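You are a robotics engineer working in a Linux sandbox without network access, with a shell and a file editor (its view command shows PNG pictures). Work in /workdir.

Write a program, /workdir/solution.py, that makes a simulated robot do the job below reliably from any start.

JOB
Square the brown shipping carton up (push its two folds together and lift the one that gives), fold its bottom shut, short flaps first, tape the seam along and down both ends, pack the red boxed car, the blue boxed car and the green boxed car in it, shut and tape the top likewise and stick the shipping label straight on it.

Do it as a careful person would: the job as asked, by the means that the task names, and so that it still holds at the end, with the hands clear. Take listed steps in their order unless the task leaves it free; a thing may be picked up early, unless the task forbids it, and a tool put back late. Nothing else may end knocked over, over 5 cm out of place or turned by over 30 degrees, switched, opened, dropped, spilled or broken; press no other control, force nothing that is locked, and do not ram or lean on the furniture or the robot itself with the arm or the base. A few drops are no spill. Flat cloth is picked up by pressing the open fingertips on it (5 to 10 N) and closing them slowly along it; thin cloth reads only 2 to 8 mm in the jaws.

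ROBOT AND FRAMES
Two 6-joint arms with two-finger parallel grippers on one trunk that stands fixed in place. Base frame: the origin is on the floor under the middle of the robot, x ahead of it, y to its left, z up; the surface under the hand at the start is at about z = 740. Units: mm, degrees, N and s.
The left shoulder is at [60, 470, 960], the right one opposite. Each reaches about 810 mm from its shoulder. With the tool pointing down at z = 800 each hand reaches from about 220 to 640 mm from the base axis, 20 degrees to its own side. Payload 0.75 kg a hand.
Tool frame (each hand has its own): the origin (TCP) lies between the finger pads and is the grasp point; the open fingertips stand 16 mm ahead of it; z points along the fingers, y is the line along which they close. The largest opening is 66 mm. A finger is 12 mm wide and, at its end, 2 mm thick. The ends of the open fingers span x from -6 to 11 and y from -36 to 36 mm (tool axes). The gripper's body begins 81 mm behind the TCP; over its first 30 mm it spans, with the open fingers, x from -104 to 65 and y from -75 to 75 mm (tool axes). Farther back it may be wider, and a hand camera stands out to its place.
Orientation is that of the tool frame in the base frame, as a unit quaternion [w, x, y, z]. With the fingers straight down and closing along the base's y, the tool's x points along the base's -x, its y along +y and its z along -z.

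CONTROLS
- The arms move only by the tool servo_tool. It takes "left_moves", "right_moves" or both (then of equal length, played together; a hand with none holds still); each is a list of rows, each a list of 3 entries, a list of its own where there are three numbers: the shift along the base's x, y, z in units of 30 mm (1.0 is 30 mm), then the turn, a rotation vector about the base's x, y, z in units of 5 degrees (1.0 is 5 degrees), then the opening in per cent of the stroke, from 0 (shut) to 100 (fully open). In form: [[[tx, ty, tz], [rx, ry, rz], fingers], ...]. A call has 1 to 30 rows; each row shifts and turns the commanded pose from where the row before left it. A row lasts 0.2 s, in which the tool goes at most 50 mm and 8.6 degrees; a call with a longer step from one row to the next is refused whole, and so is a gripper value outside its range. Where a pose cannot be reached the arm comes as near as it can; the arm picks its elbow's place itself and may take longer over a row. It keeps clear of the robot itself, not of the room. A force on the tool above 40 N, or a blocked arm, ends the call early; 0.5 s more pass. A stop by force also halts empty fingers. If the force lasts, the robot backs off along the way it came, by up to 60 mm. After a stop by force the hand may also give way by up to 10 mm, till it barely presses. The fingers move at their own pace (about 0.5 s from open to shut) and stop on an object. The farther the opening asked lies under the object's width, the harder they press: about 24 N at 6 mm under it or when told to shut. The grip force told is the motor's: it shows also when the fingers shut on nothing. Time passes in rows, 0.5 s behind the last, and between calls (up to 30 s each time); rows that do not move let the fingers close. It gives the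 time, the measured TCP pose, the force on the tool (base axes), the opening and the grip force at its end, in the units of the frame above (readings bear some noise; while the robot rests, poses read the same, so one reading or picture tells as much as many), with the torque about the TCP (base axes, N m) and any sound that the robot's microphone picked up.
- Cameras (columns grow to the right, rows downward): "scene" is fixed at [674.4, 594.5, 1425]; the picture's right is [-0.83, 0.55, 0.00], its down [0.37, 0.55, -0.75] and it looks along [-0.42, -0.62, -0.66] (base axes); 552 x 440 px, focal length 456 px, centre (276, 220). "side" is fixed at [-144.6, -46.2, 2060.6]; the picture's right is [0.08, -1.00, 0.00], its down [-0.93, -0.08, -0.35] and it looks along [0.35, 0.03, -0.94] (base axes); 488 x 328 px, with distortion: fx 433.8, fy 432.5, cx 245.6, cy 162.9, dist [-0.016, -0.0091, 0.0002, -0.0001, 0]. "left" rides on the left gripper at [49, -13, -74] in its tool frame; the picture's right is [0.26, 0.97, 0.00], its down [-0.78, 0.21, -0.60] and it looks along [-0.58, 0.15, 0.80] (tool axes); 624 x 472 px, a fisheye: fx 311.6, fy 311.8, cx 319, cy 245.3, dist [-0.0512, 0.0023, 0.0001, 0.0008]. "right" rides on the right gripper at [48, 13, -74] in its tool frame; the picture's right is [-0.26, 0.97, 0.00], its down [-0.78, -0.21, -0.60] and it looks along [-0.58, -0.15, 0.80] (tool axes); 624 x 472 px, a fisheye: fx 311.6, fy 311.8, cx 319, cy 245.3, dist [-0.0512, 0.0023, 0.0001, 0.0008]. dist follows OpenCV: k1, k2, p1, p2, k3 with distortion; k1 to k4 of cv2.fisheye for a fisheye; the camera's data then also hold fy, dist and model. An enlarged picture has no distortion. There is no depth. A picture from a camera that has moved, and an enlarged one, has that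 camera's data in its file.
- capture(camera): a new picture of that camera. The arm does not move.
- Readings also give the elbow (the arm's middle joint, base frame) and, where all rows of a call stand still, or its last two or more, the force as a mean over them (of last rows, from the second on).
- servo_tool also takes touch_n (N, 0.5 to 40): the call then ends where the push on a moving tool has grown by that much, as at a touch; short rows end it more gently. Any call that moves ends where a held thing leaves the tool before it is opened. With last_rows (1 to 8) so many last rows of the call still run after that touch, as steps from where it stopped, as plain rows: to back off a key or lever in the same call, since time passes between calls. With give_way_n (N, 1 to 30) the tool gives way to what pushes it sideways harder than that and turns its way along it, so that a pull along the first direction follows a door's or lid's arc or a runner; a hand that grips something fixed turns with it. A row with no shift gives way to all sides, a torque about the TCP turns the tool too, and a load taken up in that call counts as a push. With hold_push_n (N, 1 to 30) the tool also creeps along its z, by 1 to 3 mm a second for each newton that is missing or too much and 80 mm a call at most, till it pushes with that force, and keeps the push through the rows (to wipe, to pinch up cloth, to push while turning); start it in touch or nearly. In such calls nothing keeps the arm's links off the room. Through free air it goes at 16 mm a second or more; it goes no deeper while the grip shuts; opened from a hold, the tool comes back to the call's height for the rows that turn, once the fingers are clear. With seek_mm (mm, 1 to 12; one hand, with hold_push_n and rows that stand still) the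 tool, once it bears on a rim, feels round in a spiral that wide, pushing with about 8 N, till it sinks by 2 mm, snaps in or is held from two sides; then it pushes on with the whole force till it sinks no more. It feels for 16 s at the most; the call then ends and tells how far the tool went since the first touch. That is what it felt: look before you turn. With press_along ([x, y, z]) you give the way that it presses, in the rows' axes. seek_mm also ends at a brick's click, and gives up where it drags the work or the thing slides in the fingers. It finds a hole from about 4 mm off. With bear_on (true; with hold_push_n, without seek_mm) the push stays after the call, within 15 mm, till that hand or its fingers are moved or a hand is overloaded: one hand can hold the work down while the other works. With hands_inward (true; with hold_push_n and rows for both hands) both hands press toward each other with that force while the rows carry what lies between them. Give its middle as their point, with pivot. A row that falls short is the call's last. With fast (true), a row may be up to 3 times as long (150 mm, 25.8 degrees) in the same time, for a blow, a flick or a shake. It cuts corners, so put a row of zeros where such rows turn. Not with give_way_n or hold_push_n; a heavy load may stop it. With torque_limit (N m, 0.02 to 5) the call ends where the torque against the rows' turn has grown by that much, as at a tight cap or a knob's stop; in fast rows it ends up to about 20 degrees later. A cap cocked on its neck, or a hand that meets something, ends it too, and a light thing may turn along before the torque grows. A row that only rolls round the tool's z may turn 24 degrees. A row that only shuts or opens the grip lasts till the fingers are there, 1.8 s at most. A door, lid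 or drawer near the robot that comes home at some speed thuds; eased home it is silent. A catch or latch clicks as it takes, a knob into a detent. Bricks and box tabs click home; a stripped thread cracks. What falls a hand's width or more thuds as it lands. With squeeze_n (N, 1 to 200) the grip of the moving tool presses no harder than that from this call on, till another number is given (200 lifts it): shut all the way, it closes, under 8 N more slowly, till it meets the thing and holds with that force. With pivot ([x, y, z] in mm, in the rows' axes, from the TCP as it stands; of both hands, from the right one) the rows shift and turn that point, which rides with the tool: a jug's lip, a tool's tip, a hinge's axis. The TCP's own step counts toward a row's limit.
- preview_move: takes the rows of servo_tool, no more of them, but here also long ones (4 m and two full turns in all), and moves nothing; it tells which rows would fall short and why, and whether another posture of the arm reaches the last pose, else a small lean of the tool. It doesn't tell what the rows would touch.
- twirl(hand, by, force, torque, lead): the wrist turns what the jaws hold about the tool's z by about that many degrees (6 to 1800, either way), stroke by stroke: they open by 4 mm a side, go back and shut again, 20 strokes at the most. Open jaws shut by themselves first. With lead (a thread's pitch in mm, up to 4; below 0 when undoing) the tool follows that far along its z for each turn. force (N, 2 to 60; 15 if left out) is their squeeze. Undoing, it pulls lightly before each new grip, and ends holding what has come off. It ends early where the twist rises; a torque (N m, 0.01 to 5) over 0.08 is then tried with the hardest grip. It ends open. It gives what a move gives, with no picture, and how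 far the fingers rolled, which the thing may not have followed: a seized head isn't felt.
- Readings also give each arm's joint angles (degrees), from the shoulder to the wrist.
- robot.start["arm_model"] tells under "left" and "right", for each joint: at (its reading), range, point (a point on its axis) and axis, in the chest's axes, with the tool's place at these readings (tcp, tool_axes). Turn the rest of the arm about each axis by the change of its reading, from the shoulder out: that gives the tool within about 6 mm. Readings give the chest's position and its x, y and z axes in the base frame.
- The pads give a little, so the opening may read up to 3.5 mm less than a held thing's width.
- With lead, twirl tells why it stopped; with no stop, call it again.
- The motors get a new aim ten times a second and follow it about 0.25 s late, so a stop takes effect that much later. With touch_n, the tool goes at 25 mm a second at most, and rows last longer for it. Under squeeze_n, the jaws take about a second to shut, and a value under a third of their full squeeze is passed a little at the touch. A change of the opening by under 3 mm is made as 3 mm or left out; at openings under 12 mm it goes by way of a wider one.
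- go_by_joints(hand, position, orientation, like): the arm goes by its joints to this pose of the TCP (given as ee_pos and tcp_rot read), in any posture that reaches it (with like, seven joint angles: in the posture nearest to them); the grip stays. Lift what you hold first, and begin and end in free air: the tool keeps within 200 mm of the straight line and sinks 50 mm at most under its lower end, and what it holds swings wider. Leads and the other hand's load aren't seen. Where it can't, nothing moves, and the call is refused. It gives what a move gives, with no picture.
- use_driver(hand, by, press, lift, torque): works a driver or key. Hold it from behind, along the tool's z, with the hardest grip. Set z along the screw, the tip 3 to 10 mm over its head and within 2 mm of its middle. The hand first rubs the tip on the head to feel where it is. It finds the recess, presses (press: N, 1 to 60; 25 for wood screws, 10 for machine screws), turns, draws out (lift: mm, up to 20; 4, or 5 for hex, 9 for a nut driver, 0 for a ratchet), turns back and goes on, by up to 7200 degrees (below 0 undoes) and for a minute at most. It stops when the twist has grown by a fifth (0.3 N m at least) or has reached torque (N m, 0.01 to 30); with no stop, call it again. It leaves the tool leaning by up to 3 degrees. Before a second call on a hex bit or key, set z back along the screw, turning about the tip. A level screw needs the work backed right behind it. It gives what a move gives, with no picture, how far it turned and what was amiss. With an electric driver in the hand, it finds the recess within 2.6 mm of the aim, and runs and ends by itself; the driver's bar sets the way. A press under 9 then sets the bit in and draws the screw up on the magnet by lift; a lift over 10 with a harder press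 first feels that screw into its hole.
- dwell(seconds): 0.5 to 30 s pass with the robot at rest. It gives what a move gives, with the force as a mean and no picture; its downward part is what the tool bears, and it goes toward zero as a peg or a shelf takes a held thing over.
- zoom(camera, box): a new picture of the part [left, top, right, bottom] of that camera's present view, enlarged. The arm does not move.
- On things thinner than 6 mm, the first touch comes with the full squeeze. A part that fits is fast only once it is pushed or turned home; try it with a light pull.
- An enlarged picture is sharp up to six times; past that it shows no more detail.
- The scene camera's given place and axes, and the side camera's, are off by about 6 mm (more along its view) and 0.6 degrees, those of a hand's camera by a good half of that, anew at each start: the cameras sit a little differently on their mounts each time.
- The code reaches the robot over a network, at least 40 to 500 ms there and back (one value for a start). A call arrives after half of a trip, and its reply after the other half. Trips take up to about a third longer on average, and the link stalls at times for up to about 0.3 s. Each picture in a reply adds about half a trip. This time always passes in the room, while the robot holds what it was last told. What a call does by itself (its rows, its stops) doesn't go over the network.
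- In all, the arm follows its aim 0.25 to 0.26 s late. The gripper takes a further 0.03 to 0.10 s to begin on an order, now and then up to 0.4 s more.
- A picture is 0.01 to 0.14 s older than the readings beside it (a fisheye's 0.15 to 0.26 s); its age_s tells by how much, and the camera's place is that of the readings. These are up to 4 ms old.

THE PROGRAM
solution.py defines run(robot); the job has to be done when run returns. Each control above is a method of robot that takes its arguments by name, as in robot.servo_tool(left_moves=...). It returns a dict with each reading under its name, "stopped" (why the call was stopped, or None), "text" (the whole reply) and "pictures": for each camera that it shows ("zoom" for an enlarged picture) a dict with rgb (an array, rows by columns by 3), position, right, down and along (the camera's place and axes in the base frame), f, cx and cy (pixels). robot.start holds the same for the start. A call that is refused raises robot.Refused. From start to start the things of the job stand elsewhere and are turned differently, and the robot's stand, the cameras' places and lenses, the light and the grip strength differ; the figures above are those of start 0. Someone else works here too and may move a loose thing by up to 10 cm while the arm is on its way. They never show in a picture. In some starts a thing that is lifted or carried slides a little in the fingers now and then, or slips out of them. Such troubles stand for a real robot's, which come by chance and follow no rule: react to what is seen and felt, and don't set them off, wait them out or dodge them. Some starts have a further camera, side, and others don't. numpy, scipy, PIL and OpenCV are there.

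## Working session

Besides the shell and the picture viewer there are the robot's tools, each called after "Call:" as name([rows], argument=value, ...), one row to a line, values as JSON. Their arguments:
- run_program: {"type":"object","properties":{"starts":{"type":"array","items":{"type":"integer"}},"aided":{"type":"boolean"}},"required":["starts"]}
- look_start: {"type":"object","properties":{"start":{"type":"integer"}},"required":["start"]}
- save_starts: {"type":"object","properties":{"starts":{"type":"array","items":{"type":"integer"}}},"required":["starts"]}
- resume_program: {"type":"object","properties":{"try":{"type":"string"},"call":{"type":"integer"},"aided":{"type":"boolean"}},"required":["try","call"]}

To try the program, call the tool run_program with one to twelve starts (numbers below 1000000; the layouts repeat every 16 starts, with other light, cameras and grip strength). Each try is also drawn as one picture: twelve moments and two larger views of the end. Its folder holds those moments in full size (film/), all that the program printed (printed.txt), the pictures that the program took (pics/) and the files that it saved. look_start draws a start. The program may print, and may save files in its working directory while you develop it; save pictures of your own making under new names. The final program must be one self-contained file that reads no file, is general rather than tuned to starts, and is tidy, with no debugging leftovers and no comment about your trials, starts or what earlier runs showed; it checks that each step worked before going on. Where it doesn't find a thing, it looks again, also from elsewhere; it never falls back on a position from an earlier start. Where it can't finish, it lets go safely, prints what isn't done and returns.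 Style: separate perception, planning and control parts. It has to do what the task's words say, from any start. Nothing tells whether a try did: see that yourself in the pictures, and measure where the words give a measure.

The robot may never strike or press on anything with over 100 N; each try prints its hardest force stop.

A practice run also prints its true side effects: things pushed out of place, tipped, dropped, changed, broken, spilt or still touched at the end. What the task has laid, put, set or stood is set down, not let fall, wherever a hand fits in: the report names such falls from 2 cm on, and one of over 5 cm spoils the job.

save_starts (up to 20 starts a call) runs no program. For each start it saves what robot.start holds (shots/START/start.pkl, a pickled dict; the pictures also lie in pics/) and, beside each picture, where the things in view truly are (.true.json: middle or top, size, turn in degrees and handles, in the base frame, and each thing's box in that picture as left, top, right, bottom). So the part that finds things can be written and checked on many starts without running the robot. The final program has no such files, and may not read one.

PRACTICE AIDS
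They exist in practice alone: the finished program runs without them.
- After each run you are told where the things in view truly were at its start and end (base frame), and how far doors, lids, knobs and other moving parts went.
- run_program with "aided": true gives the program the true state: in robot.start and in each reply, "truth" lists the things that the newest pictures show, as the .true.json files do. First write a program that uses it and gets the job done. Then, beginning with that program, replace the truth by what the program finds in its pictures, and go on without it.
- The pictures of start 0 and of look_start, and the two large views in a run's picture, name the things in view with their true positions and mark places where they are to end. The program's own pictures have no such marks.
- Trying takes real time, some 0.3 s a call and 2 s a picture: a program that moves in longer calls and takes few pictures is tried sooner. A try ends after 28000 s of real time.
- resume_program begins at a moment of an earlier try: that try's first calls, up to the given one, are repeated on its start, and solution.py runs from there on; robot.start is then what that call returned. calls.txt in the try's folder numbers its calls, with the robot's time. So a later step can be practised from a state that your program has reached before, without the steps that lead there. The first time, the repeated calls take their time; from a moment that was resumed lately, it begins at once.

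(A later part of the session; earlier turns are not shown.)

```bash
cd /workdir && cat src/k_ctrl.py
```

```text
# ---------------------------------------------------------------- control

ROW_SECONDS = 0.2
STROKE = 66.0
NOTHING = np.zeros((0, 4))


class Trouble(Exception):
    """A step did not come off."""


class Arm:
    """One arm: where it truly is (pose), where it is meant to be (aim) and what it was told (sent).

    Its joints sag under gravity and stick within a dead band, so orders lead the aim by both."""

    SAG = vec(0.13, 0.143, 0.167, 0.58, 0.58, 0.58)
    GIVE = vec(0.68, 0.2, 0.19, 1.15, 0.45, 1.5)
    STICK = vec(0.14, 0.28, 0.26, 0.15, 0.15, 0.15)
    STICK_UNDER_LOAD = vec(0, 0.06, 0.03, 0.1, 0.1, 0.1)

    def __init__(self, side):
        self.side = side
        self.errors = ArmErrors(side)
        self.sent = None
        self.adrift = True
        self.grip = STROKE
        self.hold()

    def read(self, reply):
        key = self.side + "_"
        self.reading = Pose(reply[key + "ee_pos"], from_quat(reply[key + "tcp_rot"]))
        self.joints = np.array(reply[key + "joint angles"], float)[[0, 1, 3, 4, 5, 6]]
        self.opening = float(reply[key + "opening"])
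        if self.sent is None:
            self.give_in()

    @property
    def pose(self):
        return self.errors.tool(self.joints) @ arm_chain(self.side, self.joints)[2].inv() @ self.reading

    @property
    def tip(self):
        return self.pose.at(self.nose)

    def lag(self):
        """From where the nose is to where it is meant to be."""
        return self.aim.at(self.nose) - self.tip

    def hand(self, opening=None):
        """Balls that make up the hand and what it holds."""
        opening = max(self.grip, self.opening) if opening is None else opening
        return np.concatenate([hand_balls(self.side, opening), self.burden])

    def hold(self, balls=NOTHING, load=None, nose=TIP_MIDDLE):
        """Note what the hand holds: its balls, its mass and middle, and the point that does the pushing."""
        self.burden, self.load, self.nose = balls, load, nose

    def balls(self):
        return arm_balls(self.side, self.posture, self.errors, self.hand())

    def loads(self, joints, push):
        """The torques on the joints: from the arm's own weight, and from what it carries and pushes."""
        borne = -levers(self.side, joints, self.nose) @ push
        if self.load:
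            borne += levers(self.side, joints, self.load[1])[:, 2] * -9.81 * self.load[0]
        return own_weight(self.side, joints), borne

    def holding(self, joints):
        """The pose to ask for, so that the arm hangs in a posture in free air."""
        own, borne = self.loads(joints, np.zeros(3))
        return arm_chain(self.side, joints - self.SAG * own - self.GIVE * borne)[2]

    def give_in(self):
        """Take the present place as the aim, as the robot does after a stop; its order is then only roughly known."""
        self.aim, self.posture, self.adrift = self.pose, self.joints, True
        self.sent = self.reading.toward(self.holding(self.joints), 0.6)
        self.lean, self.trim, self.push = np.zeros(6), np.zeros(6), np.zeros(3)

    def recalibrate(self, errors):
        self.errors, self.aim = errors, errors.tool(self.posture)

    def order(self, aim, push):
        """Take on a new aim and a force to push with there; returns the pose to ask for."""
        joints = self.errors.joints(aim, self.posture)
        if joints is None:
            raise Trouble(f"the {self.side} arm cannot reach {aim.p.round()}")
        own, borne = self.loads(joints, push)
        bracing = self.GIVE * (levers(self.side, joints, self.nose) @ (push - self.push))
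        self.lean = np.clip(self.lean + (joints - self.posture + bracing) / 0.1, -1, 1)
        self.trim = self.trim * np.exp(-np.abs(joints - self.posture).max() / 25)
        self.aim, self.posture, self.push = aim, joints, push
        stick = self.STICK + self.STICK_UNDER_LOAD * np.abs(own + borne)
        return arm_chain(self.side, joints + self.lean * stick - self.SAG * own - self.GIVE * borne + self.trim)[2]

    def row(self, aim, push):
        """The row of servo_tool that heads for an aim."""
        order = self.order(aim, push)
        shift, spun = order.p - self.sent.p, to_rotvec(order.R @ self.sent.R.T)
        shift *= min(1.0, 49.0 / max(np.linalg.norm(shift), 1e-9))
        spun *= min(1.0, 8.5 / max(np.linalg.norm(spun), 1e-9))
        self.sent = moved_camera(self.sent, np.append(shift, spun))
        return [np.round(shift / 30, 6).tolist(), np.round(spun / 5, 6).tolist(), self.grip / STROKE * 100]

    def correct(self):
        """Lead each joint further toward its aim by what it now falls short."""
        miss = np.clip(self.posture - self.errors.joints(self.pose, self.posture), -2, 2)
        astray = np.abs(miss) > 0.08
        self.trim = self.trim + np.where(astray & (self.lean * np.sign(miss) > 0.5), miss, 0)
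        self.lean = np.where(astray, np.sign(miss), self.lean)


class Rig:
    """The robot's controls, in terms of true poses."""

    def __init__(self, robot):
        self.robot = robot
        self.arms = {side: Arm(side) for side in SIDES}
        self.left, self.right = self.arms["left"], self.arms["right"]
        self.table_tints = {}
        self.things = {}
        self.sounds = ""
        self.note(robot.start)

    def note(self, reply):
        self.sounds += "".join(line for line in reply.get("text", "").splitlines() if line.startswith("heard"))
        for arm in self.arms.values():
            arm.read(reply)
        return reply

    def steps(self, paths, speed, spin):
        """One aim per row for each hand, through its waypoints, the hands keeping step."""
        aims = {side: [self.arms[side].aim] for side in paths}
        for leg in range(max(len(path) for path in paths.values())):
            ends = {side: path[min(leg, len(path) - 1)] for side, path in paths.items()}
            gaps = [aims[side][-1].gap(end) for side, end in ends.items()]
            count = max(1, int(np.ceil(max(max(mm / speed, deg / spin) for mm, deg in gaps) / ROW_SECONDS)))
            for side, end in ends.items():
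                start = aims[side][-1]
                aims[side] += [start.toward(end, (k + 1) / count) for k in range(count)]
        return {side: poses[1:] for side, poses in aims.items()}

    def move(self, paths=None, grips=None, pushes=None, speed=180.0, spin=35.0, rest=0, **options):
        """Straight moves through waypoints, openings in mm, pushes in N; returns why they were stopped, or None."""
        paths = {side: [path] if isinstance(path, Pose) else list(path) for side, path in (paths or {}).items()}
        for side, grip in (grips or {}).items():
            self.arms[side].grip = float(np.clip(grip, 0, STROKE))
            paths.setdefault(side, [self.arms[side].aim])
        for side in pushes or {}:
            paths.setdefault(side, [self.arms[side].aim] * 3)
        return self.play(self.steps(paths, speed, spin), rest, pushes, **options)

    def play(self, aims, rest=0, pushes=None, **options):
        """Send one row for each aim; each hand's push changes evenly on the way."""
        plans = {}
        for side, poses in aims.items():
            now = self.arms[side].push
            plan = list(zip(poses, np.linspace(now, (pushes or {}).get(side, now), len(poses) + 1)[1:]))
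            plans[side] = plan + plan[-1:] * rest
        for first in range(0, len(next(iter(plans.values()))), 30):
            rows = {side + "_moves": [self.arms[side].row(aim, push) for aim, push in plan[first:first + 30]]
                    for side, plan in plans.items()}
            stopped = self.note(self.robot.servo_tool(**rows, **options))["stopped"]
            if stopped:
                for side in aims:
                    self.arms[side].give_in()
                return stopped
        return None

    def perform(self, steps, lag=30.0):
        """Run steps one by one; a stop, or a hand that stays far behind its aim, is trouble.

        Open fingers hold nothing, so it is no trouble where the robot stops because a thing has left them."""
        for step in steps:
            loose = all(arm.grip > 10 and not len(arm.burden) for arm in map(self.arms.get, step.hands))
            for _ in range(4):
                stopped = self.move(step.hands, pushes=step.pushes, speed=step.speed, spin=22, rest=1)
                if not (stopped and loose and "left the tool" in stopped):
                    break
            if stopped:
                raise Trouble(stopped)
            if any(np.linalg.norm(self.arms[side].lag()) > lag for side in step.hands):
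                raise Trouble("a hand strayed from its way")

    def grip(self, side, opening):
        """Work the fingers; returns the opening that they come to."""
        self.move(grips={side: opening}, rest=3)
        return self.arms[side].opening

    def dwell(self, seconds):
        self.note(self.robot.dwell(seconds=seconds))

    def settle(self, *sides, within=1.5):
        """Trim out what is left between aim and place, in free air."""
        for _ in range(3):
            astray = [arm for arm in map(self.arms.get, sides) if max(arm.aim.gap(arm.pose)) > within]
            if not astray:
                return
            for arm in astray:
                arm.correct()
            self.play({arm.side: [arm.aim] for arm in astray}, rest=1)

    def back_off(self, *sides, by=45.0):
        """End all pushing and draw hands back, against their fingers' direction and a little upward."""
        self.move({side: self.arms[side].pose for side in sides}, pushes={side: np.zeros(3) for side in sides}, rest=1)
        ways = {side: [arm.aim.shifted(by * way) for way in (0.4 * EZ - arm.aim.z, 0.7 * EZ - 0.4 * arm.aim.z, EZ)
                       if self.room(side).follow([arm.aim.shifted(by * way)], arm.posture)]
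                for side, arm in self.arms.items() if side in sides}
        if any(ways.values()):
            self.move({side: way[0] for side, way in ways.items() if way}, speed=70, rest=1)

    def room(self, side, without=(), hand=None, alone=False):
        """What an arm has to keep clear of, leaving out the things whose names begin as given."""
        arm, other = self.arms[side], self.arms[SIDES[side == "left"]]
        boxes = {name: box for name, box in {**FIXTURES, **self.things}.items() if not name.startswith(tuple(without))}
        return Room(side, arm.errors, arm.hand() if hand is None else hand, boxes, None if alone else other.balls())

    def best_posture(self, side, poses, without=(), hand=None):
        return self.room(side, without, hand, alone=True).best_posture(poses, self.arms[side].posture)

    def ease(self, steps, grips, without=("carton",)):
        """The room (mm) that each hand, empty and so far open, has on these steps."""
        for side, grip in grips.items():
            yield self.best_posture(side, track(steps, side), without, hand_balls(side, grip))[1]

    def clearance(self, boxes, without):
        """The least distance from these blocks to other things."""
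        return self.room("left", ("table", *without)).block_gaps(np.concatenate([box.balls(26) for box in boxes])).min()

    def begin(self, steps, grips, without=("carton",), pace=1.0):
        """Bring each hand to the start of the steps, in the posture from which it follows them best."""
        postures = {side: self.best_posture(side, track(steps, side), without, self.arms[side].hand(grip))[0]
                    for side, grip in grips.items()}
        if any(posture is None for posture in postures.values()):
            raise Trouble("it is out of reach")
        for number, side in enumerate(grips):
            if number == 0:
                self.make_way(side, postures[side])
            self.go(side, postures[side], grips[side], pace)
        self.settle(*grips)

    def make_way(self, side, posture):
        """Park the other arm if it is idle and stands where this one is to go."""
        other = self.arms[SIDES[side == "left"]]
        if not other.push.any() and not len(other.burden) and self.room(side).gaps(posture)[-1] < 45:
            self.park(other.side)

    def park(self, *sides):
        for side in sides:
            self.go(side, rest_joints(side))

    def go(self, side, posture, grip=None, pace=1.0):
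        """Take an arm round all known things to a posture."""
        arm = self.arms[side]
        if np.abs(posture - arm.posture).max() < 0.05 and grip in (None, arm.grip):
            return
        route = self.room(side, hand=arm.hand(max(grip or 0, arm.grip, arm.opening))).route(arm.posture, posture)
        if route is None:
            raise Trouble(f"the {side} arm finds no way")
        arm.grip = arm.grip if grip is None else grip
        stopped = self.travel(side, route, pace)
        if not stopped and np.linalg.norm(arm.lag()) > 20:
            stopped = self.swing(side, posture)
        elif not stopped and arm.adrift:
            self.swing(side, posture)
        if stopped:
            raise Trouble(f"the {side} arm was stopped on its way: {stopped}")

    def travel(self, side, route, pace=1.0):
        """Move by the joints through postures; where the wrist is nearly straight, rows won't do."""
        arm, postures = self.arms[side], []
        arm.trim = np.zeros(6)
        route = [arm.posture] + list(np.reshape(route, (-1, 6)))
        for a, b in zip(route, route[1:]):
            probes = [arm.errors.tool(q) for q in np.linspace(a, b, 9)]
            mm, deg = 8 * np.max([p.gap(q) for p, q in zip(probes, probes[1:])], axis=0)
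            count = int(max(mm / 215, deg / 38, np.abs(b - a).max() / 46) / pace / ROW_SECONDS) + 1
            postures += list(np.linspace(a, b, count + 1)[1:])
        while postures:
            bent = [q[4] * np.sign(arm.posture[4]) > WRIST_BENT for q in postures]
            count = bent.index(False) if False in bent else len(bent)
            rows, postures = [arm.errors.tool(q) for q in postures[:count]], postures[count:]
            stopped = rows and self.play({side: rows}, 0 if postures else 2, {side: np.zeros(3)})
            if postures and not stopped:
                beyond = [k for k, q in enumerate(postures) if abs(q[4]) > WRIST_BENT] or [len(postures) - 1]
                for count in beyond[:9:2]:
                    stopped = self.swing(side, postures[count])
                    if stopped != "refused":
                        break
                postures = postures[min(count + 1, len(postures) - 1):] if abs(arm.posture[4]) > WRIST_BENT else []
            if stopped:
                return stopped
        return None

    def swing(self, side, joints):
        """Go to a posture by the joints; after that the robot's order is known exactly."""
        arm = self.arms[side]
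        pose = arm.holding(joints)
        try:
            stopped = self.note(self.robot.go_by_joints(
                hand=side, position=pose.p.tolist(), orientation=to_quat(pose.R),
                like=np.insert(joints, 2, 0.0).tolist()))["stopped"]
        except self.robot.Refused:
            return "refused"
        arm.give_in()
        if not stopped:
            arm.sent, arm.aim, arm.posture, arm.adrift = pose, arm.errors.tool(joints), joints, False
        return stopped

    def view(self, camera, picture):
        """A picture with the camera's true pose, its colour cast and what the robot itself hides of it."""
        view = View(picture)
        view.camera = camera
        if camera in self.arms:
            arm = self.arms[camera]
            view.joints = nearest_joints(camera, arm.reading, arm.joints)
            view.mount = arm.reading.inv() @ view.pose
            view.pose = arm.errors.camera(view)
        view = view.without(np.concatenate([arm_balls(side, arm.joints, arm.errors, hand_balls(side, arm.opening))
                                            for side, arm in self.arms.items()]))
        if camera not in self.table_tints:
            self.table_tints[camera] = table_tint(view)
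        view.table_tint = self.table_tints[camera]
        return view

    def look(self, camera):
        return self.view(camera, self.robot.capture(camera=camera)["pictures"][camera])
```

```bash
cd /workdir && sed -n 1,510p src/h_plan.py
```

```text
# ---------------------------------------------------------------- planning: steps and obstacles

# A step: where each hand goes, the force with which it then pushes, and the speed.
Step = namedtuple("Step", "hands pushes speed", defaults=[None, 40.0])
# A grip: the tool before a thing, at it, and once the pads have set the thing square to them; all in the thing's frame.
Grip = namedtuple("Grip", "before at level")
CAMERA_EDGE, TIP_MIDDLE, BACK_EDGE = vec(9, 0, 17), vec(3.2, 0, 17), vec(-2.5, 0, 17)
SLACK = {side: np.zeros(3) for side in SIDES}


def reaching(point, R, nose=TIP_MIDDLE):
    """The tool pose with these axes that has its nose at a point."""
    return Pose(point - R @ nose, R)


def track(steps, side):
    return [step.hands[side] for step in steps if side in step.hands]


def one_hand(side, poses, push=None, speed=60.0):
    return [Step({side: pose}, None if push is None else {side: push}, speed) for pose in poses]


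def taking_steps(side, place, grip):
    """Up to a thing, round it and up with it."""
    return one_hand(side, [place @ grip.before, place @ grip.at, (place @ grip.level).shifted(0, 0, 100)])


def setting_steps(side, place, grip):
    pose = place @ grip.level
    return one_hand(side, [pose.shifted(0, 0, 100), pose], speed=40)


def choose(options, rate, enough=20.0):
    """Of (option, cost) pairs, the option whose least rating, less its cost, is greatest; and that rating."""
    def worth(rating):
        return min(rating, 2 * rating - 6)

    best, most = (None, -np.inf), -80.0
    for option, cost in sorted(options, key=lambda pair: pair[1]):
        least, ratings = enough, iter(rate(option))
        while worth(least) - cost > most:
            rating = next(ratings, None)
            if rating is None:
                best, most = (option, least), worth(least) - cost
            else:
                least = min(least, rating)
    return best


def stations(xs, ys, yaws, height, usual=None):
    """Level frames to choose from, with a cost for straying from the usual one, or from the first."""
    frames = [Pose((x, y, TABLE + height), rot_z(yaw)) for x in xs for y in ys for yaw in yaws]
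    return [(frame, vec(*frame.gap(usual or frames[0])) @ (1 / 25, 1 / 6)) for frame in frames]


def between(start, goal, count):
    return [start.toward(goal, share) for share in np.linspace(0, 1, count)]


def facing(carton, direction):
    """The same carton, with the seam counted from the end that suits a direction."""
    if carton.rim.x @ direction >= 0:
        return carton
    return carton._replace(rim=carton.rim @ Pose(R=rot_z(180)), flaps=np.roll(carton.flaps, 2))


def with_flaps(carton, long, angle):
    return carton._replace(flaps=np.where(np.arange(4) % 2 == long, angle, carton.flaps))


def carton_box(carton):
    """A block round the carton and its flaps."""
    angles = np.radians(carton.flaps)
    corner = sheared(vec(*HALF_WALLS, 0), abs(carton.skew))
    out = 74 * np.maximum(-np.sin(angles), 0) + np.tile(corner[:2] + 1.5, 2)
    return Box.between(carton.rim, (-out[2], -out[3], -carton.depth), (out[0], out[1], 3 + 71 * np.cos(angles).max()))


def car_boxes(car):
    return {"box": Box(car, CAR)}


def gun_boxes(gun):
    return {"handle": Box.between(gun, (-157, -11, 0), (-20, 11, 45)),
            "roll": Box.between(gun, (-20, -30, 0), (88, 79, 58)),
            "nose": Box.between(gun, (80, -50, 0), (152, 15, 58))}


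def feeder_boxes(label):
    return {"body": Box.between(label, (-60, -36, -75), (60, 84, 0)),
            "label": Box.between(label, (-38, -57, -2), (38, -36, 0))}


def leaflet_boxes(leaflet):
    board = leaflet.turned(leaflet.x, -np.degrees(np.arctan2(*LEAFLET_TOP[1:])))
    return {"board": Box.between(board, (-215, -5, -40), (215, 110, 300)),
            "foot": Box.between(leaflet, (-215, 10, 0), (215, 200, 30))}


def pressing_along(path):
    """The hands come down, press, drag what lies under them along a path, and lift."""
    ways = {side: path[-1][side].at(TIP_MIDDLE) - pose.at(TIP_MIDDLE) for side, pose in path[0].items()}
    slack, pressing = ({side: force * EZ for side in ways} for force in (0, -5))
    dragging = {side: 4 * way / max(np.linalg.norm(way), 15) - 5 * EZ for side, way in ways.items()}
    above = [{side: pose.shifted(0, 0, 45) for side, pose in hands.items()} for hands in (path[0], path[-1])]
    return [Step(above[0], slack), Step(path[0], slack), Step(path[0], pressing),
            *[Step(hands, dragging) for hands in path],
            Step(path[-1], pressing), Step(path[-1], slack), Step(above[1])]


def dragging_steps(start, goal, spot, lean):
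    """Both hands press on a level face, at a spot and opposite it, and drag the face's frame to a goal."""
    return pressing_along([facing_hands(frame.at(-spot), frame.at(spot), lean, BACK_EDGE)
                           for frame in between(start, goal, 4)])


# ---------------------------------------------------------------- planning: squaring

ON_FOLD, FOLD_LEAN, FINGER_WIDTH, OFF_MIDDLE = -15.0, 16.0, 11.5, 40.0
FLAT_TO_MIDDLE = Pose((SHORT / 2, 0, 9))
FLAT_SPOTS = [vec(120, 0, 0), vec(90, 0, 0), vec(105, -40, 0), vec(105, 40, 0)]
# The walls' angle, the force along the diagonal, and the left hand's lean.
GIVING = [(8, 15, 19), (16, 14.5, 22), (25, 12, 22), (35, 8, 22)]
OPENING = [(45, 6, 22), (60, 4.6, 25), (73, 3.9, 28), (85, 3.4, 31), (66, 1.8, 27), (46, 0, 22)]
# How far folded card springs back (degrees), and the moment at which the four folds yield (N mm).
SPRINGBACK, YIELDING = 44.0, 400.0
RAISINGS = [((side, dip, slant), dip / 4 + slant / 10) for side in SIDES for dip in (35, 45, 55) for slant in (10, 25)]


def facing_hands(left, right, lean, nose=CAMERA_EDGE):
    """Both hands at two points, leaning away from each other."""
    across = unit((right - left) * vec(1, 1, 0))
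    hinge = np.cross(EZ, across)
    return {side: reaching(point, axes_zx(turn(hinge, SIDE[side] * lean) @ -EZ, -SIDE[side] * across), nose)
            for side, point in zip(SIDES, (left, right))}


def outer_folds(flat, angle, gap=0.0, lean=FOLD_LEAN):
    """Where the fingertips meet the two folds of the lying carton, from below but clear of the table."""
    folds = vec(-LONG / 2 - gap, ON_FOLD, 0), vec(LONG / 2 + gap, ON_FOLD, 0.5) + SHORT * rot_y(-angle)[:, 0]
    return [flat.at(x, y, max(z, FINGER_WIDTH * heading(tilt)[1])) for (x, y, z), tilt in zip(folds, (lean, FOLD_LEAN))]


def beside_folds(flat, angle, gap, lift=0.0):
    return facing_hands(*np.add(outer_folds(flat, angle, gap), lift * EZ), FOLD_LEAN)


def pushing_folds(flat, strokes):
    """Push the two folds together and lift the right one, which gives."""
    steps = []
    for angle, force, lean in strokes:
        left, right = outer_folds(flat, angle, 0, lean)
        hands = {**facing_hands(left, right, lean), "right": facing_hands(left, right, FOLD_LEAN)["right"]}
        push = force * unit(right - left)
        steps.append(Step(hands, {"left": (push @ flat.x) * flat.x - force / 5 * EZ, "right": 0.5 * EZ - push}, 30))
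    return steps


def feeling_steps(flat):
    """Come down beside the flat carton's folds till the fingertips bear on the table."""
    over, near, on = (beside_folds(flat, 0, 6, lift) for lift in (50, 25, 0))
    return [Step(over), Step(near), Step(on, None, 30), Step(on, {side: -6 * EZ for side in SIDES})]


def opening_steps(flat, angle, place):
    """Come to the folds and make them give; slide the carton to a place, open it wide, and come away."""
    return ([Step(beside_folds(flat, angle, 6), SLACK), Step(beside_folds(flat, angle, -2), None, 15)]
            + pushing_folds(flat, [(angle, 11, FOLD_LEAN)] + [stroke for stroke in GIVING if stroke[0] > angle]),
            pushing_folds(place, OPENING) + [Step(beside_folds(place, 41, 12, lift), SLACK) for lift in (8, 60)])


def lifted(steps, lifts):
    return [step._replace(hands={side: pose.shifted(0, 0, lifts[side]) for side, pose in step.hands.items()})
            for step in steps]


def wall_frame(tube, number):
    """A frame in the middle of a flap's crease, x along the crease and z up the flap."""
    along = sheared(heading(90 * number + 90), tube.skew)
    return tube.rim @ Pose(sheared(CREASES[number] * vec(1, 1, 0), tube.skew), axes_zx(EZ, along))


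def tipped(tube, tip):
    """The lying carton, tipped up over its far edge."""
    edge = tube.rim.at(sheared(vec(0, -HALF_WALLS[1], -RIM_ON_FLAPS), tube.skew))
    return tube._replace(rim=tube.rim.turned(tube.rim.x, -tip, about=edge))


def raising_steps(tube, place, side, dip, slant):
    """A dipping hand hooks the lying carton's upper flap and lifts; it pinches it and hangs the carton upright."""
    pinch = reaching(vec(45, 0, 42), axes_zx(rot_y(-SIDE[side] * slant) @ -EZ, -SIDE[side] * EX))
    hooking = [wall_frame(tipped(tube, tip), 1) @ pinch.shifted(0, -20, 0).turned(EX, askew, about=74 * EZ)
               for tip, askew in ((0, dip), (6, dip - 12), (16, dip / 2), (32, 0))]
    first, last = (wall_frame(each, 1) @ pinch for each in (tipped(tube, 32), tube._replace(rim=place)))
    carrying = [first.toward(last, share).shifted(0, 0, lift)
                for share, lift in ((0, 0), (0.2, 45), (0.6, 60), (1, 30), (1, 0))]
    return (one_hand(side, [hooking[0].advanced(-50)] + hooking, speed=40),
            one_hand(side, carrying + [last.advanced(-50)]))


def bending_steps(tube, past):
    """Both hands go round the standing carton's short flaps by its blunt corners, pull it past square, and leave."""
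    sense, start = np.copysign(1, tube.skew), abs(tube.skew)

    def step(skew, strain=0.0, inward=0.0, back=0.0):
        hands = {side: wall_frame(tube._replace(skew=sense * skew), number) @ Pose(inward * EY, turn(EX, 11))
                 @ reaching(vec(-sense * OFF_MIDDLE, 0, 42 + back), axes_zx(-EZ, -SIDE[side] * EX))
                 for side, number in zip(SIDES, (2, 0))}
        apart = hands["right"].at(TIP_MIDDLE) - hands["left"].at(TIP_MIDDLE)
        pull = apart * min(strain / SPRINGBACK, 1) * YIELDING / (2 * OFF_MIDDLE * LONG * heading(skew)[0])
        return Step(hands, {"left": -pull, "right": pull})

    return ([step(start, 0, 7, 55), step(start, 0, 7), step(start)],
            [step(skew, start - skew) for skew in np.linspace(start, -past, 7)[1:]]
            + [step(-share * past, share * past) for share in (0.6, 0.3, 0)], [step(0, 0, 7), step(0, 0, 7, 55)])


# ---------------------------------------------------------------- planning: flaps

class Flap:
    """One flap, by its crease and the level direction that leads out of the carton there."""

    def __init__(self, rim, number):
        self.out, self.crease = rim.R @ heading(90 * number), rim.at(CREASES[number])
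        self.along = np.cross(EZ, self.out)

    def inward(self, angle):
        """The direction in which the flap is pushed shut."""
        return turn(self.along, -angle) @ -self.out

    def face(self, angle, radius):
        """A point on the outer face."""
        return self.crease + turn(self.along, -angle) @ EZ * radius - 1.9 * self.inward(angle)

    def hand(self, angle, radius, lean, camera_out=False):
        """The pose in which a hand that leans outward has its fingertips on the flap."""
        R = axes_zx(turn(self.along, lean) @ -EZ, (EZ - self.out) * (-1 if camera_out else 1))
        rocked = 5.8 * abs(np.sin(np.radians(90 - angle - lean)))
        return reaching(self.face(angle, radius), rot_z(20) @ R if camera_out else R).advanced(-rocked)


def folding_steps(rim, long, strokes, speed=40.0):
    """Both hands fold two facing flaps; a stroke is an angle, a radius, the hands' lean and a force."""
    flaps = {"left": Flap(rim, 1 if long else 2), "right": Flap(rim, 3 if long else 0)}
    return [Step({side: flap.hand(angle, radius, lean, long and side == "right") for side, flap in flaps.items()},
                 {side: force * flap.inward(angle) for side, flap in flaps.items()}, speed)
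            for angle, radius, lean, force in strokes]


def short_flap_steps(rim, angle=0.0):
    """Fold the short flaps well past shut, so that they stay down; and come away."""
    away = folding_steps(rim, False, [(100, 31, 29, 4), (50, 40, 29, 0)], 60)
    away.append(Step({side: pose.advanced(-70) for side, pose in away[-1].hands.items()}, SLACK, 120))
    return folding_steps(rim, False, [(angle - 16, 55, 80, 0), (angle, 55, 80, 0), (8, 55, 76, 5), (20, 55, 66, 5),
                                      (40, 53, 48, 5), (65, 46, 32, 5.5), (92, 33, 29, 7.5), (114, 30, 29, 9),
                                      (138, 29, 28, 11)]), away


def long_flap_steps(rim, angle=0.0):
    """Bring the long flaps to where they bear on the short ones; shut them from there; and come away."""
    away = folding_steps(rim, True, [(50, 55, 50, 0), (25, 70, 50, 0)], 60)
    away.append(Step({side: pose.advanced(-40) for side, pose in away[-1].hands.items()}, SLACK, 100))
    return (folding_steps(rim, True, [(angle - 18, 60, 80, 0), (angle, 60, 80, 0), (angle / 2 + 2, 60, 80, 4),
                                      (8, 60, 78, 5), (17, 60, 72, 7), (21, 60, 70, 11), (24, 60, 70, 14)], 20),
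            folding_steps(rim, True, [(35, 60, 58, 8), (50, 58, 52, 7), (70, 55, 50, 7), (90, 50, 50, 8)], 30), away)


def spreading_steps(rim):
    """Bend both long flaps outward from inside."""
    flaps = {"left": Flap(rim, 1), "right": Flap(rim, 3)}
    return [Step({side: reaching(flap.face(angle, radius) + (3.8 + gap) * flap.inward(angle),
                                 axes_zx(turn(flap.along, lean) @ -EZ, -flap.out), BACK_EDGE)
                  for side, flap in flaps.items()},
                 {side: -force * flap.inward(angle) for side, flap in flaps.items()})
            for angle, radius, lean, gap, force in ((0, 92, 14, 20, 0), (0, 58, 14, 20, 0), (8, 58, 14, 0, 0),
                                                    (0, 58, 14, 0, 5), (-20, 58, 16, 0, 6), (-45, 58, 25, 0, 6),
                                                    (-15, 60, 14, 12, 0), (-10, 100, 14, 10, 0))]


FLAP_PINCHES = [((lean, camera), abs(lean - 12) / 6) for lean in (0, 12, 24) for camera in (1, -1)]


def sliding_steps(carton, goal, lean, camera):
    """The right hand pinches the near long flap and slides the carton to a goal, from and to free air."""
    flap, angle = Flap(carton.rim @ Pose(sheared(CREASES[3], carton.skew) - CREASES[3]), 3), carton.flaps[3]
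    up = turn(flap.along, -angle) @ EZ
    grip = reaching(flap.crease + up * 48, axes_zx(turn(flap.inward(angle), lean) @ -up, camera * carton.rim.x))
    path = [rim @ carton.rim.inv() @ grip for rim in between(carton.rim, goal, 5)]
    return one_hand("right", [grip.advanced(-50)] + path + [path[-1].advanced(-50)])


# ---------------------------------------------------------------- planning: turning the carton over
#
# The body is a frame in the middle between the walls, x along the seam and z toward the end that is still open.

BODY_CORNERS = np.array([(x, y, z) for x in (-HALF_WALLS[0], HALF_WALLS[0]) for y in (-HALF_WALLS[1], HALF_WALLS[1])
                         for z in (-55.2, 126.4)])


def set_on_table(body, height=0.0):
    return body.shifted(0, 0, TABLE + height - body.at(BODY_CORNERS)[:, 2].min())


def open_carton(body):
    return Carton(body @ BODY_TO_RIM, RIM_ON_BOTTOM, np.zeros(4))


def quarter_turn(body, goal, spot, last_lean):
    """Both hands press the long walls at one spot and roll the carton over by a right angle.

    Where the carton also swings on the way, the hands begin with part of that swing made."""
    camera, steps = goal.R.T @ -EZ, []
    swing = np.clip(wrap(yaw_of(goal.y) - yaw_of(body.y)) / 2, -13, 13)
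    rolling = [(share, 20, 0, 8, 70) for share in np.linspace(0, 1, 7)]
    for share, height, gap, force, speed in [(0, 0, 25, 0, 40), (0, 0, 0, 0, 40), (0, 0, 0, 8, 40), *rolling,
                                             (1, -2, 0, 7, 30), (1, -2, 0, 0, 30), (1, 5, 25, 0, 40)]:
        R = body.toward(goal, share).R
        carried = set_on_table(Pose((1 - share) * body.at(spot) + share * goal.at(spot) - R @ spot, R), height)
        slant, lean, hands, pushes = swing * max(0.0, 1 - 3 * share), last_lean * max(0.0, 4 * share - 3), {}, {}
        for side in SIDES:
            inward = SIDE[side] * np.sign(body.y[1]) * carried.y
            axes = rot_z(slant) @ axes_zx(turn(np.cross(EZ, inward), lean) @ inward, R @ camera)
            hands[side] = reaching(carried.at(spot) - inward * (HALF_WALLS[1] + gap + 0.1 * (lean + abs(slant))), axes)
            pushes[side] = force * inward + 0.6 * EZ * (height > 10)
        steps.append(Step(hands, pushes, speed))
    return steps


def turning_over(body, station, sense):
    """The body on its side and on its bottom at the station, each with the spot that is pressed and the lean."""
    axis = station.y * np.sign(station.y @ body.y)
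    down = np.column_stack([np.cross(axis, -EZ), axis, -EZ])
    lying, upright = (set_on_table(Pose(station.p, turn(station.y, sense * angle) @ down)) for angle in (90, 180))
    along = 45 * np.sign(lying.x[2])
    return (lying, vec(along, 0, -21), 0), (upright, vec(along, 0, 37), 12)


# ---------------------------------------------------------------- planning: taping

ROLLER, ROLLER_RADIUS, PINCH = vec(138, -37, 29), 12.5, vec(-41, 0, 20)
ON_WALL, ON_TOP = HALF_WALLS[0] + ROLLER_RADIUS, 1.9 + ROLLER_RADIUS
GUN_BALLS = np.concatenate([
    Box.between(Pose(), (-157, -11, 14), (-27, 11, 44)).balls(),
    Box.between(Pose(), (-5, -15, 0), (75, 65, 58)).balls(30),
    [(*(vec(34, 25, z) + 39 * heading(a)), 15) for a in range(0, 360, 30) for z in (14, 44)],
    [(x, y, z, r) for x, y, r in ((138, -37, 12.5), (126, -15, 10), (103, -5, 14)) for z in (10, 29, 48)]])
GUN_GRIP = reaching(vec(-35, 0, 13), axes_zx(rot_y(-35) @ -EZ, EX))
# Once lifted, the gun's nose sinks between the pads.
HANGING_GUN = GUN_GRIP.inv() @ Pose(PINCH, rot_y(19)) @ Pose(-PINCH)
GUN_OPENING = 50
GUN_GRIPS = [(Grip(at.shifted(turn(EX, roll) @ EZ * 60), at, GUN_GRIP), abs(roll) / 1.5)
             for roll in (0, -9, 9, -18, 18, -27, 27)
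             for at in [GUN_GRIP.turned(EX, roll, vec(0, 0, 25)).shifted(0, 0, max(0, abs(roll) - 18) / 3)]]


def gun_steps(rim, held, strokes, left=None):
    """A stroke gives the roller's place along the seam and over the rim, the gun's slope, and the push."""
    steps = []
    for along, height, slope, ahead, up in strokes:
        R = axes_zx(-rim.y, turn(rim.y, slope) @ rim.x)
        gun = Pose(rim.at(along, 0, height) - R @ ROLLER, R)
        pushes = {"right": up * EZ - ahead * rim.x, **({} if left is None else {"left": left})}
        steps.append(Step({"right": gun @ held.inv()}, pushes, 25))
    return steps


# The flatter the gun points at an end wall, the less the push there pries it out of the pads.
GUN_SLOPES = {(far, near): (115 - far) / 3 + (near - 27) / 2.5 for far in (115, 108, 100) for near in (27, 32, 37)}
Stroke = namedtuple("Stroke", "before_far onto_far up_far off_far onto_top along_top "
                              "to_edge onto_near down_near tear_off")


def tape_stroke(far, near, push=0.0):
    """The parts of one strip, with the gun's slope at the two end walls and the push on them."""
    return Stroke(
        before_far=[(136, -10, far - 4, 0, 0), (128, -46, far, 0, 0)],
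        onto_far=[(ON_WALL, -46, far, 0, 0), (ON_WALL, -38, far, push, 1)],
        up_far=[(ON_WALL, -28, far, push, 1), (ON_WALL, -10, far, push, 1)],
        off_far=[(ON_WALL, -5, far, 2.5, 1), (ON_WALL, -3, far - 8, 1, 1)],
        onto_top=[(117, 10, 94, 1, 2), (111, 18, 88, 1, 2), (93, 18, 84, 1.5, 1),
                  (93, ON_TOP, 82, 1.5, -9), (45, ON_TOP, 78, 1.5, -10), (45, ON_TOP, 78, 0.5, -10)],
        along_top=[(-10, ON_TOP, 63, 1.2, -10), (-58, ON_TOP, 52, 1, -10)],
        to_edge=[(-85, ON_TOP, 50, 1, -9), (-100, ON_TOP, 48, 1, -5), (-113, 13, 40, 1, -2), (-123, 4, near + 3, 1, -2),
                 (-124, -6, near, 1, -2)],
        onto_near=[(-ON_WALL, -6, near, 0, -1), (-ON_WALL, 0, near, -push - 1, -1)],
        down_near=[(-ON_WALL, -30, near, -push - 1, -2), (-ON_WALL, -47, near, -push - 1, -2)],
        tear_off=[(-121, -38, near + 4, 0, 0), (-150, -15, 45, 0, 0), (-160, 25, 62, 0, 0), (-166, 62, 68, 0, 0)])


def roller_sunk(gun, lag, rim):
    """How far the roller lies below its aim, where the gun has swung in the pads till it lags so at an end wall."""
    way = np.cross(gun.z, gun.at(ROLLER) - gun.at(PINCH))
    return lag[2] - way[2] * (lag @ rim.x) / (way @ rim.x)


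def over_both_flaps(rim, height, along=-55.0, across=0.0, lean=18.0):
    """The left hand, fingertips spread across the seam."""
    return reaching(rim.at(along, across, height), axes_zx(turn(rim.y, -lean) @ -EZ, -rim.x))


def behind_the_gun(rim, height):
    """The left hand, shut, on the far flap beside the tape."""
    return reaching(rim.at(28, 35, height), axes_zx(turn(rim.R @ heading(210), 22) @ -EZ, -rim.y))


# ---------------------------------------------------------------- planning: packing
#
# A car's frame lies in the middle of its box, x along it. The hand takes it by one end and leans over the other,
# which keeps the hand's body between the flaps.

FLOOR = TABLE + 7.6
BERTHS = ((61.0, 31.0), (-61.0, -31.0), (0.0, 0.0))


def car_grips(holds, rolls):
    """Grips from either end; a hold is a place along the car and the hand's lean along it."""
    grips = []
    for end, (along, lean), roll in product((0, 180), holds, rolls):
        level = Pose(R=rot_z(end)) @ reaching(vec(along, 0, CAR[2] / 2 - 19), axes_zx(rot_y(lean) @ -EZ, EX))
        at = level.turned(EX, roll, about=10 * EZ)
        grips.append((Grip(at.advanced(-60), at, level), abs(roll) / 1.5 + abs(lean) / 15))
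    return grips


PACKING_GRIPS = car_grips([(-38, 28)], (0, -12, 12))
SHIFTING_GRIPS = car_grips([(0, 0), (10, 25), (-10, -25), (35, 45), (-35, -40)], (0, -18, 18))


def pulling_steps(start, goal, lean, slant):
    """The left hand, pointing away from its shoulder, presses on a car and drags it to a goal, rising as it comes."""
    outward = heading(yaw_of(start.p - shoulder("left")) + slant)
    spot = vec(-42 * start.x @ outward, 0, CAR[2] / 2)
    leans = np.linspace(lean, np.clip(lean + (goal.p - start.p) @ outward / 4, 10, lean), 4)
    return pressing_along([
        {"left": reaching(frame.at(spot), axes_zx(turn(np.cross(outward, EZ), lean) @ -EZ, -outward), CAMERA_EDGE)}
        for frame, lean in zip(between(start, goal, 4), leans)])


PULLS = [((lean, slant), lean / 15 + abs(slant) / 10) for lean in (15, 30, 42, 51, 60) for slant in (0, 22, -22)]


def berth(rim, size, number, height):
    """Where a car is let go: across the carton, and at its ends rolled so that the hand leans to the middle."""
    along, roll = BERTHS[number]
    R = turn(rim.y, -roll) @ rim.R @ rot_z(90)
    return Pose(vec(*rim.at(along, 0, 0)[:2], FLOOR + height + np.abs(R[2]) @ size / 2), R)


def packing_steps(carton, size, number, held):
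    """Over the carton, inside it, and down; the last car stops short so that the fingers open above the others."""
    rim = facing(carton, heading(45)).rim
    return one_hand("left", [berth(rim, size, number, height) @ held.inv() for height in (195, 70, 9 * (number == 2))])


# ---------------------------------------------------------------- planning: the label

LABEL_BALLS = Box.between(Pose(), (-38, -57, -24), (38, 57, 2)).balls()
LABEL_PINCH, LABEL_DROOP, LABEL_ACROSS = vec(0, -43, 0), 14.0, -31.0
TOP_SPOTS = [vec(72, -48, 0), vec(82, -20, 0)]
DABS = (-30, -48, -12, 4, 20, 35, 49)


def label_hand(pitch, slant, camera):
    """The hand at the label's free end, dipping by pitch and turned by slant in the plane of its pads."""
    plane = turn(EX, -pitch)
    return reaching(LABEL_PINCH, axes_zy(plane @ heading(90 - slant), -camera * plane[:, 2]))


def label_grips(slant, camera):
    poses = {pitch: label_hand(pitch, slant, camera) for pitch in (33, 27, 37, 41, 46)}
    return [(Grip(pose.shifted(0, -32, 0), pose, pose), abs(pitch - 33) / 4) for pitch, pose in poses.items()]


def drooping(label):
    return label @ Pose(LABEL_PINCH, turn(EX, -LABEL_DROOP)) @ Pose(-LABEL_PINCH)


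def label_seat(rim):
    """Where the label goes: lengthwise on one long flap, between the seam and the edge."""
    return rim @ Pose((0, LABEL_ACROSS, 2.2), rot_z(90))


def laying_steps(seat, held, pitch=17.0):
    """The hanging far edge touches first; the hand then sinks and draws back, which unrolls the label."""
    touch, poses = 100 * np.sin(np.radians(pitch + LABEL_DROOP)), []
    for height in (touch + 45, touch + 12, 0.8 * touch, 0.5 * touch, 12):
        pinch = seat.at(0, 57 - np.sqrt(100 ** 2 - min(height, touch) ** 2), height)
        R = turn(seat.x, -pitch) @ seat.R
        poses.append(Pose(pinch - R @ LABEL_PINCH, R) @ held.inv())
    return one_hand("right", poses, speed=30)


def leaving_steps(seat, hand):
    """Draw the open fingers off the label's end."""
    away = hand.shifted(-43 * seat.y)
    return one_hand("right", [away], speed=25) + one_hand("right", [away.shifted(0, 0, 50)])


def on_label(rim, along, height):
    return over_both_flaps(rim, 2.2 + height, along, LABEL_ACROSS, 25.0)


def dabbing_steps(rim, along):
    """The left hand presses the label down at one place, and lifts."""
    above, on = on_label(rim, along, 18), on_label(rim, along, 0)
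    return (one_hand("left", [above, on], np.zeros(3), 50) + one_hand("left", [on], -8 * EZ)
            + one_hand("left", [above], np.zeros(3)))
```

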